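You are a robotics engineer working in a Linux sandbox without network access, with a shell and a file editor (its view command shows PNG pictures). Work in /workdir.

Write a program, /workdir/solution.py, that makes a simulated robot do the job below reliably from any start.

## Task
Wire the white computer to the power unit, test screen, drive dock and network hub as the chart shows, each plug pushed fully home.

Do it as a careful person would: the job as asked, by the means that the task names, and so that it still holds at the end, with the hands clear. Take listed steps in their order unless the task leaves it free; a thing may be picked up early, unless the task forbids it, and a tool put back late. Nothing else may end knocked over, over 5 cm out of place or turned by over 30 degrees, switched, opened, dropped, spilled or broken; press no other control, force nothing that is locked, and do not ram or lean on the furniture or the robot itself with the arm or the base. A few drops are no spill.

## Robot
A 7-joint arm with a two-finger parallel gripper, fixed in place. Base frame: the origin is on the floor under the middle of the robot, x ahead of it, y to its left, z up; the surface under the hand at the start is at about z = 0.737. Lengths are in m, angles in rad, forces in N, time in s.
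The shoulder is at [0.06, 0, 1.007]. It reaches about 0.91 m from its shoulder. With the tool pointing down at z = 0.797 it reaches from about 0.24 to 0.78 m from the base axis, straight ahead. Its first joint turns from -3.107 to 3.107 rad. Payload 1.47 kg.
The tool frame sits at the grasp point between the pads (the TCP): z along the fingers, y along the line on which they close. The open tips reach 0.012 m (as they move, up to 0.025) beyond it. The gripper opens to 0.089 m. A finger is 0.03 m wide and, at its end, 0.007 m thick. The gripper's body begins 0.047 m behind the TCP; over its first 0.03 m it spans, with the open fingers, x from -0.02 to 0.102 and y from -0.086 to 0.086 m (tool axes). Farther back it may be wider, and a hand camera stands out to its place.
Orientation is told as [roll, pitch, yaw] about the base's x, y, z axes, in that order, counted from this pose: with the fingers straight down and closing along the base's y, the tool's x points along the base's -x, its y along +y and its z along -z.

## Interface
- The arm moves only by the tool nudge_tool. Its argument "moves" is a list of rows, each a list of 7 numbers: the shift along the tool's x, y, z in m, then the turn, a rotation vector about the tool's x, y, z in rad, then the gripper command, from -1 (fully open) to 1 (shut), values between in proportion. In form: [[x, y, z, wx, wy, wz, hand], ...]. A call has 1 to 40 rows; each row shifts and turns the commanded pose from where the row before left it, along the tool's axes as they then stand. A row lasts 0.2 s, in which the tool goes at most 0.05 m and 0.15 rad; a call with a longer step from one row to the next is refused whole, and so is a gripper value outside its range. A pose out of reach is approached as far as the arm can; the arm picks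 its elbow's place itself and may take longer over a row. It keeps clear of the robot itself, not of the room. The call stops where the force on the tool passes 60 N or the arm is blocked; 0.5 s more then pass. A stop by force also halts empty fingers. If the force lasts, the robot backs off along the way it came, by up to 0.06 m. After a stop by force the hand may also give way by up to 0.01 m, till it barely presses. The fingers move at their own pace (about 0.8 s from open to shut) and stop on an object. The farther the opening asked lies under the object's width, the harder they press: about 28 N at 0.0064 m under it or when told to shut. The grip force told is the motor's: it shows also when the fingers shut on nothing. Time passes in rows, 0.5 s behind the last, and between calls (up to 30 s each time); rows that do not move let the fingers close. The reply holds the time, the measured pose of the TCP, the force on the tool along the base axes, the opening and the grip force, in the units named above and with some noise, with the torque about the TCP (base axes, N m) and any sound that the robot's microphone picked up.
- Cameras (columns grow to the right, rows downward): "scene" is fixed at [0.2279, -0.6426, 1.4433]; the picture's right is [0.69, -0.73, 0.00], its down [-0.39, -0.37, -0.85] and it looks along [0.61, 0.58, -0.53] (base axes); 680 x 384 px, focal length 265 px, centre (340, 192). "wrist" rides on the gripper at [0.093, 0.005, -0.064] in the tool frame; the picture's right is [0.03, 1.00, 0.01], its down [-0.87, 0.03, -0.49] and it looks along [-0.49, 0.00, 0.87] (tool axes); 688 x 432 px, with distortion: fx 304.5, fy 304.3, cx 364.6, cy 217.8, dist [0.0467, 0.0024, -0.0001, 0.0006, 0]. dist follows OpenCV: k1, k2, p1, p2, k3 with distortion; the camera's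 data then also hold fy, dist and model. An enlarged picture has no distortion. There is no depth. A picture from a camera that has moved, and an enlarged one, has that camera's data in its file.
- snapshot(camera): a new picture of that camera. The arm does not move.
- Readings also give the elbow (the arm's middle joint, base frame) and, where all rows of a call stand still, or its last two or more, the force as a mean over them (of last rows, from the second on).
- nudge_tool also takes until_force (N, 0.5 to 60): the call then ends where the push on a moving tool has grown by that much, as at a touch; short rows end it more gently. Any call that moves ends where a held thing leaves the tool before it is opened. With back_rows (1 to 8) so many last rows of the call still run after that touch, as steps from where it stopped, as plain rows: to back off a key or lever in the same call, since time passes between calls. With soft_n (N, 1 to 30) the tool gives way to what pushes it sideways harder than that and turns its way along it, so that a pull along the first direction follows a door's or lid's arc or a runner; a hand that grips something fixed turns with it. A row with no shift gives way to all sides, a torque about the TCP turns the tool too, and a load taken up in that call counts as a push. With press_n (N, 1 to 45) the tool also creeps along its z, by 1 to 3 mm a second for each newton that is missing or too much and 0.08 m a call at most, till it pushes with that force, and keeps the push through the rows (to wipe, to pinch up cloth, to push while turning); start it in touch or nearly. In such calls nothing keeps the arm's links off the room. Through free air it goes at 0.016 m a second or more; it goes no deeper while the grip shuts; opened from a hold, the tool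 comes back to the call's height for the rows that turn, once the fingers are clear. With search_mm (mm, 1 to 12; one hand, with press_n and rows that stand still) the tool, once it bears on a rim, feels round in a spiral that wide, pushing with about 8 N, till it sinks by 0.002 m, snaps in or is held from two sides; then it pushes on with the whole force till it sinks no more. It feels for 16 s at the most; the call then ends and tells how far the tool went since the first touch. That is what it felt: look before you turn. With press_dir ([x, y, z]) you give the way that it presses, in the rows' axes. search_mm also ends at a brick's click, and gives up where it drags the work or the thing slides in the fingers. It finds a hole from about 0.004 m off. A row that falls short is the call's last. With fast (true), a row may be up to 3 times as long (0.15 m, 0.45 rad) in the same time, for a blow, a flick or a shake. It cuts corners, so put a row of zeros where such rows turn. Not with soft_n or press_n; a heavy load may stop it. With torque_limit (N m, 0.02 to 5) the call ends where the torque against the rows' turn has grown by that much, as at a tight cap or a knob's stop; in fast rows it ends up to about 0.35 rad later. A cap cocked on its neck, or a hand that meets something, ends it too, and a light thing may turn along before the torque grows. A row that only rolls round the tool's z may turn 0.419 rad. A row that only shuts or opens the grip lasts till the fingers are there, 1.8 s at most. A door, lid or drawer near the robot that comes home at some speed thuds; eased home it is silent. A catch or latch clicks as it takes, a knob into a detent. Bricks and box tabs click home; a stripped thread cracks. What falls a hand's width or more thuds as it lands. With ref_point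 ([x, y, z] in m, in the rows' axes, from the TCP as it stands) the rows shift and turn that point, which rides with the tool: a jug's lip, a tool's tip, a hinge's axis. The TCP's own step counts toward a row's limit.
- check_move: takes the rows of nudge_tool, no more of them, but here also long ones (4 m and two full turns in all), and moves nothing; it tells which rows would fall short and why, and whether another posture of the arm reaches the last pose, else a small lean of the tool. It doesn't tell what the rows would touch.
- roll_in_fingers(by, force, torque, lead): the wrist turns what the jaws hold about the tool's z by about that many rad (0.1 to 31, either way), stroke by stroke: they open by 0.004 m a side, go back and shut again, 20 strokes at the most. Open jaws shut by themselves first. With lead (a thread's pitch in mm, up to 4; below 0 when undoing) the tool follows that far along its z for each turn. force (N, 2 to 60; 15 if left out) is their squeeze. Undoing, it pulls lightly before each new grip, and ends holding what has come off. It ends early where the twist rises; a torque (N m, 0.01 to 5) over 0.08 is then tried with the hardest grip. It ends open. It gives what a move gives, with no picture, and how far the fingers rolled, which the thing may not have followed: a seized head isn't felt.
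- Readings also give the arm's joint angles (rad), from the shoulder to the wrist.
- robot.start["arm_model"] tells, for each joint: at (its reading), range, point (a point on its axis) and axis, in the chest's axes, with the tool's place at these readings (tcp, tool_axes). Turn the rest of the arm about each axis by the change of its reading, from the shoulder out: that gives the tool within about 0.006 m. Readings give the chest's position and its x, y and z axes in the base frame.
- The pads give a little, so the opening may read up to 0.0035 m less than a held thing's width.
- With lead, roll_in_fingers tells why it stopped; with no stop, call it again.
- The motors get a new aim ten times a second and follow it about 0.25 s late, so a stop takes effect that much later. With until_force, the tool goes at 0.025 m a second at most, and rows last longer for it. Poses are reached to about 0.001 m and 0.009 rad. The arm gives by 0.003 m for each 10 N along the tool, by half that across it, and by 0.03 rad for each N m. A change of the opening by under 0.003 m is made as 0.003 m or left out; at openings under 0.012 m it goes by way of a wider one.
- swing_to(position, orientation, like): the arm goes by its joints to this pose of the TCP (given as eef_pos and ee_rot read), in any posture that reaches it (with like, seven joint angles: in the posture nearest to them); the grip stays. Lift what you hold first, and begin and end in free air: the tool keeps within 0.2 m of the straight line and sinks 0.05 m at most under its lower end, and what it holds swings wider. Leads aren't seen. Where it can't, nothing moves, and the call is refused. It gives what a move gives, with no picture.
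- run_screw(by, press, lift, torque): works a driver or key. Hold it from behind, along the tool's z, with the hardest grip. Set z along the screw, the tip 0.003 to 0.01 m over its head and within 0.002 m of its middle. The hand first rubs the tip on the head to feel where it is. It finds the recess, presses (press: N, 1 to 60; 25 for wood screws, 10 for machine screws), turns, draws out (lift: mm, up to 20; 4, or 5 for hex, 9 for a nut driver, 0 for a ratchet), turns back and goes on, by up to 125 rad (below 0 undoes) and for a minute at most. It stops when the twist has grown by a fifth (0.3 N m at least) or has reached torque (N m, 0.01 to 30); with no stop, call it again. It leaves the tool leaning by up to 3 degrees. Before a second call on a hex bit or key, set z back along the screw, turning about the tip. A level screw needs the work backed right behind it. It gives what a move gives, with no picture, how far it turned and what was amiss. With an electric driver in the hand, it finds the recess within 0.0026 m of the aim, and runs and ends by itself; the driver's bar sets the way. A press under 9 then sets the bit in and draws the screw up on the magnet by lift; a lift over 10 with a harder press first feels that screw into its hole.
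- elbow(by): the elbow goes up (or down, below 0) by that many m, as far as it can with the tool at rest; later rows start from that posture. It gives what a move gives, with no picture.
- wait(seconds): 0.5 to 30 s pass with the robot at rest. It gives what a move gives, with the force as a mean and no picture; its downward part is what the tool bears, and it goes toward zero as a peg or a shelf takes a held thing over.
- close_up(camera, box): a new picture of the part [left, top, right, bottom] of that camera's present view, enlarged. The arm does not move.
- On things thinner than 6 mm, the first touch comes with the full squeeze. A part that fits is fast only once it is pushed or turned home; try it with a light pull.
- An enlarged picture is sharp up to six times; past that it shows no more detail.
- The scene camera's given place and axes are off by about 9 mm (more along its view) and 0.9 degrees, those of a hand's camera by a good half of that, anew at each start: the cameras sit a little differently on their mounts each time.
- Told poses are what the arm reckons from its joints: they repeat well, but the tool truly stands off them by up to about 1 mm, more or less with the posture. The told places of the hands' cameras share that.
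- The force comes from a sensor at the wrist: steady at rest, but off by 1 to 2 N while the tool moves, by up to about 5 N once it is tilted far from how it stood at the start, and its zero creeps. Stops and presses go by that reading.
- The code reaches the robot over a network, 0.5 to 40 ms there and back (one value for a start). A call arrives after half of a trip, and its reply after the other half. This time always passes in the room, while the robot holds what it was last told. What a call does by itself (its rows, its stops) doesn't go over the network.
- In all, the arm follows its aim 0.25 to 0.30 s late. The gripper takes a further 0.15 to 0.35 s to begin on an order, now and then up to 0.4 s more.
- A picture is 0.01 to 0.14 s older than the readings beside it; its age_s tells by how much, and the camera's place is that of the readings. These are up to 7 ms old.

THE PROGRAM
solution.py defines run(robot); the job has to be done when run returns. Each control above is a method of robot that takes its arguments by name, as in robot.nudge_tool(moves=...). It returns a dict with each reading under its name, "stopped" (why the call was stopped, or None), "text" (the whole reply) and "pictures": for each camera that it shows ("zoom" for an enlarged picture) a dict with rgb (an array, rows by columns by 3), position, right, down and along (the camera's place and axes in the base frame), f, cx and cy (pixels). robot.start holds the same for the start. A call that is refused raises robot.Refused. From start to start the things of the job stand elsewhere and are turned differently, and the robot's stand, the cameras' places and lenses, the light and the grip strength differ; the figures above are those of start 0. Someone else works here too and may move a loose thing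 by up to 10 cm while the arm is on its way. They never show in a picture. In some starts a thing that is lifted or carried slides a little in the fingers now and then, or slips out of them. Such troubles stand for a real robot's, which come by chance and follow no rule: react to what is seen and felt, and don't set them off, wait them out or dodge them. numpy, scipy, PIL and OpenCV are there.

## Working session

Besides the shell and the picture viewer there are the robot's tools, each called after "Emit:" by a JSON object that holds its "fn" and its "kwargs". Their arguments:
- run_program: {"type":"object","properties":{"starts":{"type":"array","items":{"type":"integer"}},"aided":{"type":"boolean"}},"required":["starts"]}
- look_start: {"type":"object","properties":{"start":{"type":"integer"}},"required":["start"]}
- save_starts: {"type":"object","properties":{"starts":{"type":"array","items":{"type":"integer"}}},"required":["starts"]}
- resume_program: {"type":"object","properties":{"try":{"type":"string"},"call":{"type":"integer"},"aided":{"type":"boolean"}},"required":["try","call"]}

Start 0 reads:
time_s: 0.0
eef_pos: [0.4683, 0.2563, 1.1117]
ee_rot: [-0.002, -0.002, 0.0]
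contact_force: [-0.2, 0.1, -0.2]
wrist_torque: [-0.03, -0.02, 0.0]
grip_width: 0.0889
grasp_force: 0.0
joint angles: [0.452, 0.026, 0.112, 1.595, -0.005, 1.52, -2.578]
elbow: [0.1112, 0.0311, 1.2991]
chest position: [-0.0, -0.0, 1.0071]
chest axes: [[1.0, 0.0, 0.0], [0.0, 1.0, 0.0], [0.0, 0.0, 1.0]]
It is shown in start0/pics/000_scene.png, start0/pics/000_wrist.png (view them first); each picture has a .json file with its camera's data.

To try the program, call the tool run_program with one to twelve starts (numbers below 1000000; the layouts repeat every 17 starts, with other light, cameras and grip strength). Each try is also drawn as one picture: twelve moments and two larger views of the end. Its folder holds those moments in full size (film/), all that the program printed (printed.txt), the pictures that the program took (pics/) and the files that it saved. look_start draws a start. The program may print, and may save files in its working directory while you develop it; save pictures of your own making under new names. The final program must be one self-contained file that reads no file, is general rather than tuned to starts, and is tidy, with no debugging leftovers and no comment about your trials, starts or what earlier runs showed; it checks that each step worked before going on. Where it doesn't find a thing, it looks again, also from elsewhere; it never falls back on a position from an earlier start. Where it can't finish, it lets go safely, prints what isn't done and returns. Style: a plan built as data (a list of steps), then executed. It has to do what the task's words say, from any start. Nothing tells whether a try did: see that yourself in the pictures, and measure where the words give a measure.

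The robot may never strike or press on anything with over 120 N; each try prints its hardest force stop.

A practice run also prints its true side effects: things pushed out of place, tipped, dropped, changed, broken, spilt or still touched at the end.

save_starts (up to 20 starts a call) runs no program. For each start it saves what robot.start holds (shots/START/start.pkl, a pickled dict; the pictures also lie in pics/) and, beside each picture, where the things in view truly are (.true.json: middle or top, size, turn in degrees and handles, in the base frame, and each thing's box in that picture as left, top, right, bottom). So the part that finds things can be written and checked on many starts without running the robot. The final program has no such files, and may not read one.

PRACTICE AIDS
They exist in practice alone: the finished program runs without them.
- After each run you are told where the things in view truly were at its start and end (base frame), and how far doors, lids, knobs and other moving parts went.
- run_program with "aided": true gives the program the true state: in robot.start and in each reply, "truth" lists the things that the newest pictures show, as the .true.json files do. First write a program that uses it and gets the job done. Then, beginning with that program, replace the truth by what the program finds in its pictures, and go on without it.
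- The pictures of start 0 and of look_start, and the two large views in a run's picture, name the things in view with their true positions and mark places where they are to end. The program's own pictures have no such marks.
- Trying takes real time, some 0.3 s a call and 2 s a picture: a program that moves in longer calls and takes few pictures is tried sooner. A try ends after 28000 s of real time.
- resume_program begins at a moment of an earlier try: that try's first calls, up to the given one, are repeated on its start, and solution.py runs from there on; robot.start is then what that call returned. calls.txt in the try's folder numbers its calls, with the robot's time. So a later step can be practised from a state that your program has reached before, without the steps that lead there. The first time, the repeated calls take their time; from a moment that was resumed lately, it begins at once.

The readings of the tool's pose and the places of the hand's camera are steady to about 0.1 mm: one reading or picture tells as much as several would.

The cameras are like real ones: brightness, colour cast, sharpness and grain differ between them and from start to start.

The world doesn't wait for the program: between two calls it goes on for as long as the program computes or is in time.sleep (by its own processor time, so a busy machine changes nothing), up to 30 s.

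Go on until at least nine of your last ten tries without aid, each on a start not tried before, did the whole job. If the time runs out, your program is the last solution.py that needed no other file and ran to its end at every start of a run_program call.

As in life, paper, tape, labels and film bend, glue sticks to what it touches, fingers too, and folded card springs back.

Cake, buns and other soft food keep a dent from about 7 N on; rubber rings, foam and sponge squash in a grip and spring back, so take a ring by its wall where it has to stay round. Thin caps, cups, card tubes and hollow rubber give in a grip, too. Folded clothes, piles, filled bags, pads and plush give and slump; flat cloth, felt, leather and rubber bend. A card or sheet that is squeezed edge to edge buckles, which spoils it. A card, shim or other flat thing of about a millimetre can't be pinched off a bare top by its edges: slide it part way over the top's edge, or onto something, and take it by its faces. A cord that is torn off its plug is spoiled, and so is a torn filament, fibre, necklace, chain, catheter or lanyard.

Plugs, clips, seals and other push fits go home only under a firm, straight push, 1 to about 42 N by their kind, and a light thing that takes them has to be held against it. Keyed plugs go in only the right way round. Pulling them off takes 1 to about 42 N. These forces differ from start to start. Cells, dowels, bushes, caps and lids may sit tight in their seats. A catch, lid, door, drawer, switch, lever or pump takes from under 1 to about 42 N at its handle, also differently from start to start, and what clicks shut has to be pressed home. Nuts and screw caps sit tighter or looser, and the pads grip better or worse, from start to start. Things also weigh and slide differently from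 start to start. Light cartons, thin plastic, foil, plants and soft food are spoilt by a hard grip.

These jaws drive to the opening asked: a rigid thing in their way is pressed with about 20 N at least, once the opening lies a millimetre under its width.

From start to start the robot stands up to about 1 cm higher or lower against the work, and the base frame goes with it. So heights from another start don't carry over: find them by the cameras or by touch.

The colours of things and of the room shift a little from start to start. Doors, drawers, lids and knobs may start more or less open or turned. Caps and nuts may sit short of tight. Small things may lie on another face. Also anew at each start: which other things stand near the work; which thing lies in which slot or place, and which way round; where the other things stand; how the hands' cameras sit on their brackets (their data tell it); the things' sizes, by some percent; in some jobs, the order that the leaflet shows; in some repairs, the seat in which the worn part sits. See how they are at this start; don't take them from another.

```bash
cd /workdir && ls -laR . | head -50 && cat start0/pics/*.json && nproc && free -g && python3 -c "import cv2, numpy, scipy; print(cv2.__version__, numpy.__version__, scipy.__version__)"
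```

```text
.:
total 16
drwxr-xr-x  4 agent agent 4096 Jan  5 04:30 .
drwxr-xr-x 22 root  root  4096 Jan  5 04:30 ..
drwxr-xr-x  2 agent agent 4096 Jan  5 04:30 pics
drwxr-xr-x  3 agent agent 4096 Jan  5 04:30 start0

./pics:
total 8
drwxr-xr-x 2 agent agent 4096 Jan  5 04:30 .
drwxr-xr-x 4 agent agent 4096 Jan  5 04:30 ..

./start0:
total 12
drwxr-xr-x 3 agent agent 4096 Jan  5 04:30 .
drwxr-xr-x 4 agent agent 4096 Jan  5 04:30 ..
drwxr-xr-x 2 agent agent 4096 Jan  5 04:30 pics

./start0/pics:
total 840
drwxr-xr-x 2 agent agent   4096 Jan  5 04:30 .
drwxr-xr-x 3 agent agent   4096 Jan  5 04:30 ..
-rw-r--r-- 1 agent agent    199 Jan  1  1970 000_scene.json
-rw-r--r-- 1 agent agent 423454 Jan  1  1970 000_scene.png
-rw-r--r-- 1 agent agent    274 Jan  1  1970 000_wrist.json
-rw-r--r-- 1 agent agent 415666 Jan  1  1970 000_wrist.png
{"position": [0.2279, -0.6426, 1.4433], "right": [0.6872, -0.7265, 0.0], "down": [-0.3871, -0.3662, -0.8462], "along": [0.6147, 0.5815, -0.5329], "f": 264.7, "cx": 340.0, "cy": 192.0, "age_s": 0.077}{"position": [0.3748, 0.2626, 1.1735], "right": [-0.0281, 0.9995, -0.0136], "down": [0.8712, 0.0311, 0.49], "along": [0.4902, 0.002, -0.8716], "f": 304.5, "cx": 364.6, "cy": 217.8, "fy": 304.3, "dist": [0.0467, 0.0024, -0.0001, 0.0006, 0], "model": "radial", "age_s": 0.065}2
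               total        used        free      shared  buff/cache   available
Mem:               3           0           3           0           0           3
Swap:              0           0           0
4.12.0 2.3.5 1.16.1
```

View /workdir/start0/pics/000_scene.png

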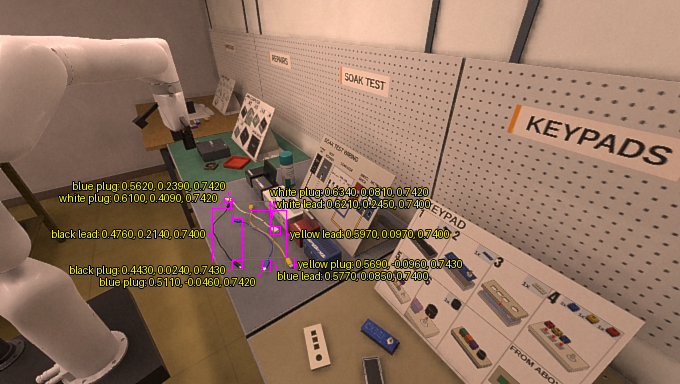

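View /workdir/start0/pics/000_wrist.png

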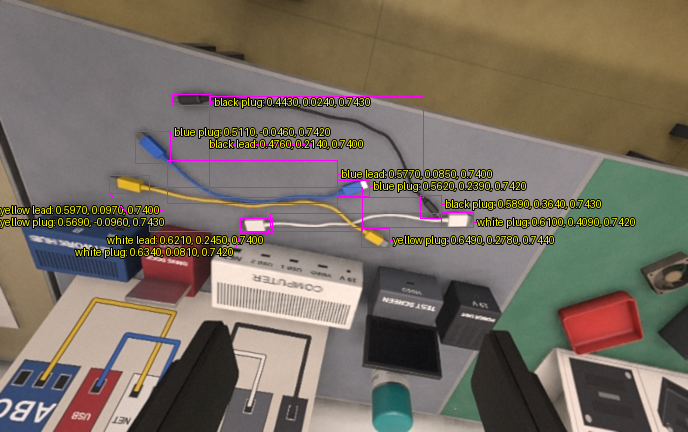

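Emit:
{"fn": "save_starts", "kwargs": {"starts": [0,1,2,3,4,5,6,7,8,9,10,11,12,13,14,15,16]}}

```text
shots/0: start.pkl, pics/000_scene.true.json, pics/000_wrist.true.json
shots/1: start.pkl, pics/000_scene.true.json, pics/000_wrist.true.json
shots/2: start.pkl, pics/000_scene.true.json, pics/000_wrist.true.json
shots/3: start.pkl, pics/000_scene.true.json, pics/000_wrist.true.json
shots/4: start.pkl, pics/000_scene.true.json, pics/000_wrist.true.json
shots/5: start.pkl, pics/000_scene.true.json, pics/000_wrist.true.json
shots/6: start.pkl, pics/000_scene.true.json, pics/000_wrist.true.json
shots/7: start.pkl, pics/000_scene.true.json, pics/000_wrist.true.json
shots/8: start.pkl, pics/000_scene.true.json, pics/000_wrist.true.json
shots/9: start.pkl, pics/000_scene.true.json, pics/000_wrist.true.json
shots/10: start.pkl, pics/000_scene.true.json, pics/000_wrist.true.json
shots/11: start.pkl, pics/000_scene.true.json, pics/000_wrist.true.json
shots/12: start.pkl, pics/000_scene.true.json, pics/000_wrist.true.json
shots/13: start.pkl, pics/000_scene.true.json, pics/000_wrist.true.json
shots/14: start.pkl, pics/000_scene.true.json, pics/000_wrist.true.json
shots/15: start.pkl, pics/000_scene.true.json, pics/000_wrist.true.json
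shots/16: start.pkl, pics/000_scene.true.json, pics/000_wrist.true.json
```

```bash
cd /workdir && ls -R shots/0 && cat shots/0/pics/000_wrist.true.json && echo && cat shots/0/pics/000_scene.true.json && python3 -c "
import pickle
d=pickle.load(open('shots/0/start.pkl','rb'))
for k,v in d.items():
    if k=='pictures':
        for c,p in v.items():
            print(c,{a:(b.shape if a=='rgb' else b) for a,b in p.items()})
    else: print(k,repr(v))
"
```

```text
shots/0:
pics
start.pkl

shots/0/pics:
000_scene.json
000_scene.png
000_scene.true.json
000_wrist.json
000_wrist.png
000_wrist.true.json
{"time_s": 0.0, "things": [{"name": "black lead", "centre": [0.476, 0.214, 0.74], "corners": [[0.572, 0.348, 0.743], [0.572, 0.348, 0.743], [0.441, 0.047, 0.743], [0.441, 0.047, 0.743]], "top_z": 0.743, "box": [209, 96, 423, 197]}, {"name": "black plug", "centre": [0.589, 0.364, 0.743], "size": [0.012, 0.012, 0.05], "yaw": -45.0, "tilt": 90, "foot_top_z": [0.737, 0.749], "box": [420, 195, 441, 218]}, {"name": "black plug", "centre": [0.443, 0.024, 0.743], "size": [0.012, 0.012, 0.05], "yaw": -175.0, "tilt": 90, "foot_top_z": [0.737, 0.749], "box": [172, 94, 210, 105]}, {"name": "yellow lead", "centre": [0.597, 0.097, 0.74], "corners": [[0.575, -0.072, 0.743], [0.636, 0.257, 0.744], [0.636, 0.257, 0.744], [0.575, -0.072, 0.743]], "top_z": 0.744, "box": [149, 187, 362, 231]}, {"name": "yellow plug", "centre": [0.649, 0.278, 0.744], "size": [0.015, 0.013, 0.053], "yaw": -32.0, "tilt": 89, "foot_top_z": [0.737, 0.751], "box": [361, 228, 389, 247]}, {"name": "yellow plug", "centre": [0.569, -0.096, 0.743], "size": [0.015, 0.013, 0.053], "yaw": 165.0, "tilt": 90, "foot_top_z": [0.737, 0.75], "box": [109, 175, 149, 193]}, {"name": "white lead", "centre": [0.621, 0.245, 0.74], "corners":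 [[0.632, 0.103, 0.742], [0.612, 0.387, 0.742], [0.612, 0.387, 0.742], [0.632, 0.103, 0.742]], "top_z": 0.742, "box": [270, 213, 441, 227]}, {"name": "white plug", "centre": [0.61, 0.409, 0.742], "size": [0.021, 0.011, 0.049], "yaw": 4.0, "tilt": 90, "foot_top_z": [0.737, 0.748], "box": [441, 212, 473, 227]}, {"name": "white plug", "centre": [0.634, 0.081, 0.742], "size": [0.021, 0.011, 0.049], "yaw": -175.0, "tilt": 90, "foot_top_z": [0.737, 0.748], "box": [240, 218, 272, 232]}, {"name": "blue lead", "centre": [0.577, 0.085, 0.74], "corners": [[0.529, -0.032, 0.742], [0.57, 0.218, 0.742], [0.57, 0.218, 0.742], [0.529, -0.032, 0.742]], "top_z": 0.742, "box": [167, 160, 337, 203]}, {"name": "blue plug", "centre": [0.562, 0.239, 0.742], "size": [0.017, 0.01, 0.049], "yaw": 23.0, "tilt": 90, "foot_top_z": [0.737, 0.747], "box": [337, 180, 369, 196]}, {"name": "blue plug", "centre": [0.511, -0.046, 0.742], "size": [0.017, 0.01, 0.049], "yaw": 127.0, "tilt": 90, "foot_top_z": [0.737, 0.747], "box": [135, 131, 170, 163]}]}
{"time_s": 0.0, "things": [{"name": "black lead", "centre": [0.476, 0.214, 0.74], "corners": [[0.572, 0.348, 0.743], [0.572, 0.348, 0.743], [0.441, 0.047, 0.743], [0.441, 0.047, 0.743]], "top_z": 0.743, "box": [212, 208, 233, 261]}, {"name": "black plug", "centre": [0.589, 0.364, 0.743], "size": [0.012, 0.012, 0.05], "yaw": -45.0, "tilt": 90, "foot_top_z": [0.737, 0.749]}, {"name": "black plug", "centre": [0.443, 0.024, 0.743], "size": [0.012, 0.012, 0.05], "yaw": -175.0, "tilt": 90, "foot_top_z": [0.737, 0.749], "box": [232, 260, 242, 269]}, {"name": "yellow lead", "centre": [0.597, 0.097, 0.74], "corners": [[0.575, -0.072, 0.743], [0.636, 0.257, 0.744], [0.636, 0.257, 0.744], [0.575, -0.072, 0.743]], "top_z": 0.744, "box": [249, 210, 286, 257]}, {"name": "yellow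 plug", "centre": [0.649, 0.278, 0.744], "size": [0.015, 0.013, 0.053], "yaw": -32.0, "tilt": 89, "foot_top_z": [0.737, 0.751]}, {"name": "yellow plug", "centre": [0.569, -0.096, 0.743], "size": [0.015, 0.013, 0.053], "yaw": 165.0, "tilt": 90, "foot_top_z": [0.737, 0.75], "box": [285, 257, 294, 269]}, {"name": "white lead", "centre": [0.621, 0.245, 0.74], "corners": [[0.632, 0.103, 0.742], [0.612, 0.387, 0.742], [0.612, 0.387, 0.742], [0.632, 0.103, 0.742]], "top_z": 0.742, "box": [231, 201, 270, 227]}, {"name": "white plug", "centre": [0.61, 0.409, 0.742], "size": [0.021, 0.011, 0.049], "yaw": 4.0, "tilt": 90, "foot_top_z": [0.737, 0.748], "box": [224, 197, 232, 202]}, {"name": "white plug", "centre": [0.634, 0.081, 0.742], "size": [0.021, 0.011, 0.049], "yaw": -175.0, "tilt": 90, "foot_top_z": [0.737, 0.748], "box": [270, 226, 280, 234]}, {"name": "blue lead", "centre": [0.577, 0.085, 0.74], "corners": [[0.529, -0.032, 0.742], [0.57, 0.218, 0.742], [0.57, 0.218, 0.742], [0.529, -0.032, 0.742]], "top_z": 0.742, "box": [242, 221, 273, 259]}, {"name": "blue plug", "centre": [0.562, 0.239, 0.742], "size": [0.017, 0.01, 0.049], "yaw": 23.0, "tilt": 90, "foot_top_z": [0.737, 0.747], "box": [232, 218, 242, 223]}, {"name": "blue plug", "centre": [0.511, -0.046, 0.742], "size": [0.017, 0.01, 0.049], "yaw": 127.0, "tilt": 90, "foot_top_z": [0.737, 0.747], "box": [262, 259, 270, 271]}]}stopped None
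text 'time_s: 0.0\neef_pos: [0.4683, 0.2563, 1.1117]\nee_rot: [-0.002, -0.002, 0.0]\ncontact_force: [-0.2, 0.1, -0.2]\nwrist_torque: [-0.03, -0.02, 0.0]\ngrip_width: 0.0889\ngrasp_force: 0.0\njoint angles: [0.452, 0.026, 0.112, 1.595, -0.005, 1.52, -2.578]\nelbow: [0.1112, 0.0311, 1.2991]\nchest position: [-0.0, -0.0, 1.0071]\nchest axes: [[1.0, 0.0, 0.0], [0.0, 1.0, 0.0], [0.0, 0.0, 1.0]]'
time_s 0.0
eef_pos [0.4683, 0.2563, 1.1117]
ee_rot [-0.002, -0.002, 0.0]
contact_force [-0.2, 0.1, -0.2]
wrist_torque [-0.03, -0.02, 0.0]
grip_width 0.0889
grasp_force 0.0
joint angles [0.452, 0.026, 0.112, 1.595, -0.005, 1.52, -2.578]
elbow [0.1112, 0.0311, 1.2991]
chest position [-0.0, -0.0, 1.0071]
chest axes [[1.0, 0.0, 0.0], [0.0, 1.0, 0.0], [0.0, 0.0, 1.0]]
scene {'position': array([ 0.2279, -0.6426,  1.4433]), 'right': array([ 0.6872, -0.7265,  0.    ]), 'down': array([-0.3871, -0.3662, -0.8462]), 'along': array([ 0.6147,  0.5815, -0.5329]), 'f': 264.7, 'cx': 340.0, 'cy': 192.0, 'age_s': 0.077, 'rgb': (384, 680, 3)}
wrist {'position': array([0.3748, 0.2626, 1.1735]), 'right': array([-0.0281,  0.9995, -0.0136]), 'down': array([0.8712, 0.0311, 0.49  ]), 'along': array([ 0.4902,  0.002 , -0.8716]), 'f': 304.5, 'cx': 364.6, 'cy': 217.8, 'fy': 304.3, 'dist': array([ 0.0467,  0.0024, -0.0001,  0.0006,  0.    ]), 'model': 'radial', 'age_s': 0.065, 'rgb': (432, 688, 3)}
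arm_model {'at': [0.45274, 0.02618, 0.11118, 1.5961, -0.00506, 1.51948, -2.57733], 'range': [[-3.05433, 3.05433], [-2.02458, 2.05949], [-3.05433, 3.05433], [-0.05236, 3.15905], [-3.05433, 3.05433], [-1.65806, 3.10669], [-3.05433, 3.05433]], 'point': [[0.06, 0.0, 0.0], [0.06, 0.0, 0.0], [0.0669, 0.0034, 0.2929], [0.1113, 0.0314, 0.2915], [0.4038, 0.2162, 0.3514], [0.4038, 0.2162, 0.3514], [0.4682, 0.2566, 0.2544]], 'axis': [[0.0, 0.0, 1.0], [-0.4374, 0.8993, 0.0], [0.0235, 0.0114, 0.9997], [-0.5344, 0.8452, 0.0029], [0.844, 0.5338, -0.0512], [-0.5346, 0.8451, -0.0021], [0.0011, -0.0017, -1.0]], 'slides': [False, False, False, False, False, False, False], 'tcp': [0.4683, 0.2564, 0.1046], 'tool_axes': [[-1.0, 0.0002, -0.0011], [0.0002, 1.0, -0.0017], [0.0011, -0.0017, -1.0]]}
```

```bash
cd /workdir && mkdir -p view && python3 -c "
import pickle, numpy as np, cv2
ims=[]
for s in range(17):
    d=pickle.load(open(f'shots/{s}/start.pkl','rb'))
    print(s,d['eef_pos'],d['ee_rot'],d['pictures']['scene']['position'], d['joint angles'])
    im=d['pictures']['wrist']['rgb'][::-1,::-1,::-1].copy()
    cv2.putText(im,str(s),(10,420),0,1,(0,255,255),2)
    ims.append(im)
ims.append(ims[0]*0)
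for k in range(3):
    g=np.vstack([np.hstack(ims[k*6+r*2:k*6+r*2+2]) for r in range(3)])
    cv2.imwrite(f'view/w{k}.png',g)
"; python3 -c "help('modules')" 2>/dev/null | head -100
```

```text
0 [0.4683, 0.2563, 1.1117] [-0.002, -0.002, 0.0] [ 0.2279 -0.6426  1.4433] [0.452, 0.026, 0.112, 1.595, -0.005, 1.52, -2.578]
1 [0.4513, -0.0354, 1.0547] [-0.003, -0.002, 0.0] [0.2177 0.6443 1.4379] [1.354, -0.794, -1.007, 2.044, -0.651, 1.592, -2.639]
2 [0.4683, 0.0676, 1.0761] [-0.007, -0.003, 0.002] [ 0.0592 -0.4942  1.2816] [1.548, -0.59, -1.037, 1.934, -0.508, 1.543, -2.531]
3 [0.4603, -0.0667, 1.0367] [0.0, 0.0, 0.0] [0.2213 0.4931 1.4382] [1.328, -0.796, -1.075, 2.047, -0.681, 1.552, -2.712]
4 [0.4312, 0.3145, 1.015] [0.0, 0.0, 0.002] [0.2157 0.6416 1.2757] [0.651, 0.031, 0.052, 1.868, -0.002, 1.244, -2.438]
5 [0.3774, -0.0541, 1.0988] [0.0, 0.0, 0.0] [ 0.0581 -0.4913  1.4477] [-1.78, -1.157, 0.766, 2.061, 0.763, 1.974, 2.087]
6 [0.4604, 0.09, 1.0278] [0.0, 0.0, -0.002] [ 0.049  -0.6402  1.4373] [1.588, -0.627, -1.073, 2.075, -0.548, 1.424, -2.445]
7 [0.3834, 0.0179, 1.0774] [0.0, 0.002, -0.001] [0.2155 0.6444 1.4495] [1.349, -0.932, -0.778, 2.159, -0.606, 1.717, -2.421]
8 [0.4055, 0.2232, 1.0821] [0.0, 0.0, 0.0] [ 0.2299 -0.4947  1.2941] [0.915, -0.241, -0.297, 1.951, -0.07, 1.421, -2.505]
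9 [0.3894, -0.043, 1.0707] [0.0, 0.0, -0.002] [ 0.2309 -0.4963  1.29  ] [1.145, -0.895, -0.799, 2.164, -0.597, 1.672, -2.637]
10 [0.3715, 0.1211, 1.0909] [-0.002, 0.002, 0.003] [ 0.2168 -0.64    1.2787] [1.215, -0.621, -0.59, 2.126, -0.33, 1.557, -2.423]
11 [0.4192, -0.0546, 1.12] [-0.002, -0.001, 0.0] [ 0.2299 -0.4944  1.292 ] [-1.58, -0.815, 0.862, 1.923, 0.599, 1.778, 2.379]
12 [0.28, 0.2868, 1.0404] [0.0, 0.0, -0.002] [0.3971 0.4943 1.2795] [0.908, -0.398, 0.009, 2.22, 0.003, 1.319, -2.227]
13 [0.3516, 0.0876, 1.1165] [0.002, 0.0, -0.002] [ 0.0602 -0.6432  1.451 ] [1.253, -0.756, -0.585, 2.105, -0.391, 1.693, -2.386]
14 [0.396, 0.3577, 1.0666] [0.0, 0.0, 0.004] [0.3947 0.6441 1.2887] [0.791, 0.04, 0.026, 1.709, 0.0, 1.393, -2.327]
15 [0.4462, 0.1237, 1.0369] [0.001, -0.002, -0.004] [0.2283 0.4957 1.2881] [1.232, -0.374, -0.787, 2.093, -0.269, 1.326, -2.59]
16 [0.4929, 0.0889, 1.0287] [0.0, 0.0, 0.0] [0.2258 0.4969 1.4376] [1.681, -0.525, -1.216, 1.974, -0.499, 1.391, -2.531]

Please wait a moment while I gather a list of all available modules...

OpenGL              _stat               fcntl               readline
PIL                 _statistics         filecmp             reprlib
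__future__          _string             fileinput           resource
__hello__           _strptime           fnmatch             rlcompleter
__phello__          _struct             fractions           robot_link
_abc                _suggestions        fsspec              runpy
_aix_support        _symtable           ftplib              sched
_android_support    _sysconfig          functools           scipy
_apple_support      _sysconfigdata__linux_x86_64-linux-gnu gc                  secrets
_ast                _testbuffer         genericpath         select
_asyncio            _testcapi           getopt              selectors
_bisect             _testclinic         getpass             shelve
_blake2             _testclinic_limited gettext             shlex
_bz2                _testexternalinspection glfw                shutil
_codecs             _testimportmultiple glob                signal
_codecs_cn          _testinternalcapi   graphlib            site
_codecs_hk          _testlimitedcapi    grp                 smtplib
_codecs_iso2022     _testmultiphase     gzip                socket
_codecs_jp          _testsinglephase    hashlib             socketserver
_codecs_kr          _thread             heapq               sqlite3
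_codecs_tw          _threading_local    hmac                sre_compile
_collections        _tokenize           html                sre_constants
_collections_abc    _tracemalloc        http                sre_parse
_colorize           _typing             idlelib             ssl
_compat_pickle      _uuid               imaplib             stat
_compression        _warnings           importlib           statistics
_contextvars        _weakref            importlib_resources string
_csv                _weakrefset         inspect             stringprep
_ctypes             _xxtestfuzz         io                  struct
_ctypes_test        _zoneinfo           ipaddress           subprocess
_curses             abc                 itertools           symtable
_curses_panel       absl                json                sys
_datetime           antigravity         keyword             sysconfig
_dbm                argparse            linecache           syslog
_decimal            array               locale              tabnanny
_elementtree        ast                 logging             tarfile
_functools          asyncio             lzma                tempfile
_gdbm               atexit              mailbox             termios
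_hashlib            base64              marshal             test
_heapq              bdb                 math                textwrap
_imp                binascii            mimetypes           this
_interpchannels     bisect              mmap                threading
_interpqueues       builtins            modulefinder        time
_interpreters       bz2                 mujoco              timeit
_io                 cProfile            multiprocessing     tkinter
_ios_support        calendar            netrc               token
_json               cmath               ntpath              tokenize
_locale             cmd                 nturl2path          tomllib
_lsprof             code                numbers             trace
_lzma               codecs              numpy               traceback
_markupbase         codeop              opcode              tracemalloc
_md5                collections         operator            tty
_multibytecodec     colorsys            optparse            turtle
_multiprocessing    compileall          os                  turtledemo
_opcode             concurrent          pathlib             types
_opcode_metadata    configparser        pdb                 typing
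_operator           contextlib          pickle              typing_extensions
_osx_support        contextvars         pickletools         unicodedata
_pickle             copy                pkgutil             unittest
_posixshmem         copyreg             platform            urllib
_posixsubprocess    csv                 plistlib            uuid
_py_abc             ctypes              poplib              venv
_pydatetime         curses              posix               warnings
_pydecimal          cv2                 posixpath           wave
_pyio               dataclasses         pprint              weakref
_pylong             datetime            profile             webbrowser
_pyrepl             dbm                 pstats              wsgiref
_queue              decimal             pty                 xml
_random             difflib             pwd                 xmlrpc
_sha1               dis                 py_compile          xxlimited
_sha2               doctest             pyclbr              xxlimited_35
_sha3               email               pydoc               xxsubtype
_signal             encodings           pydoc_data          zipapp
_sitebuiltins       ensurepip           pyexpat             zipfile
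_socket             enum                queue               zipimport
_sqlite3            errno               quopri              zipp
_sre                etils               random              zlib
_ssl                faulthandler        re                  zoneinfo

Enter any module name to get more help.  Or, type "modules spam" to search
for modules whose name or summary contain the string "spam".
```

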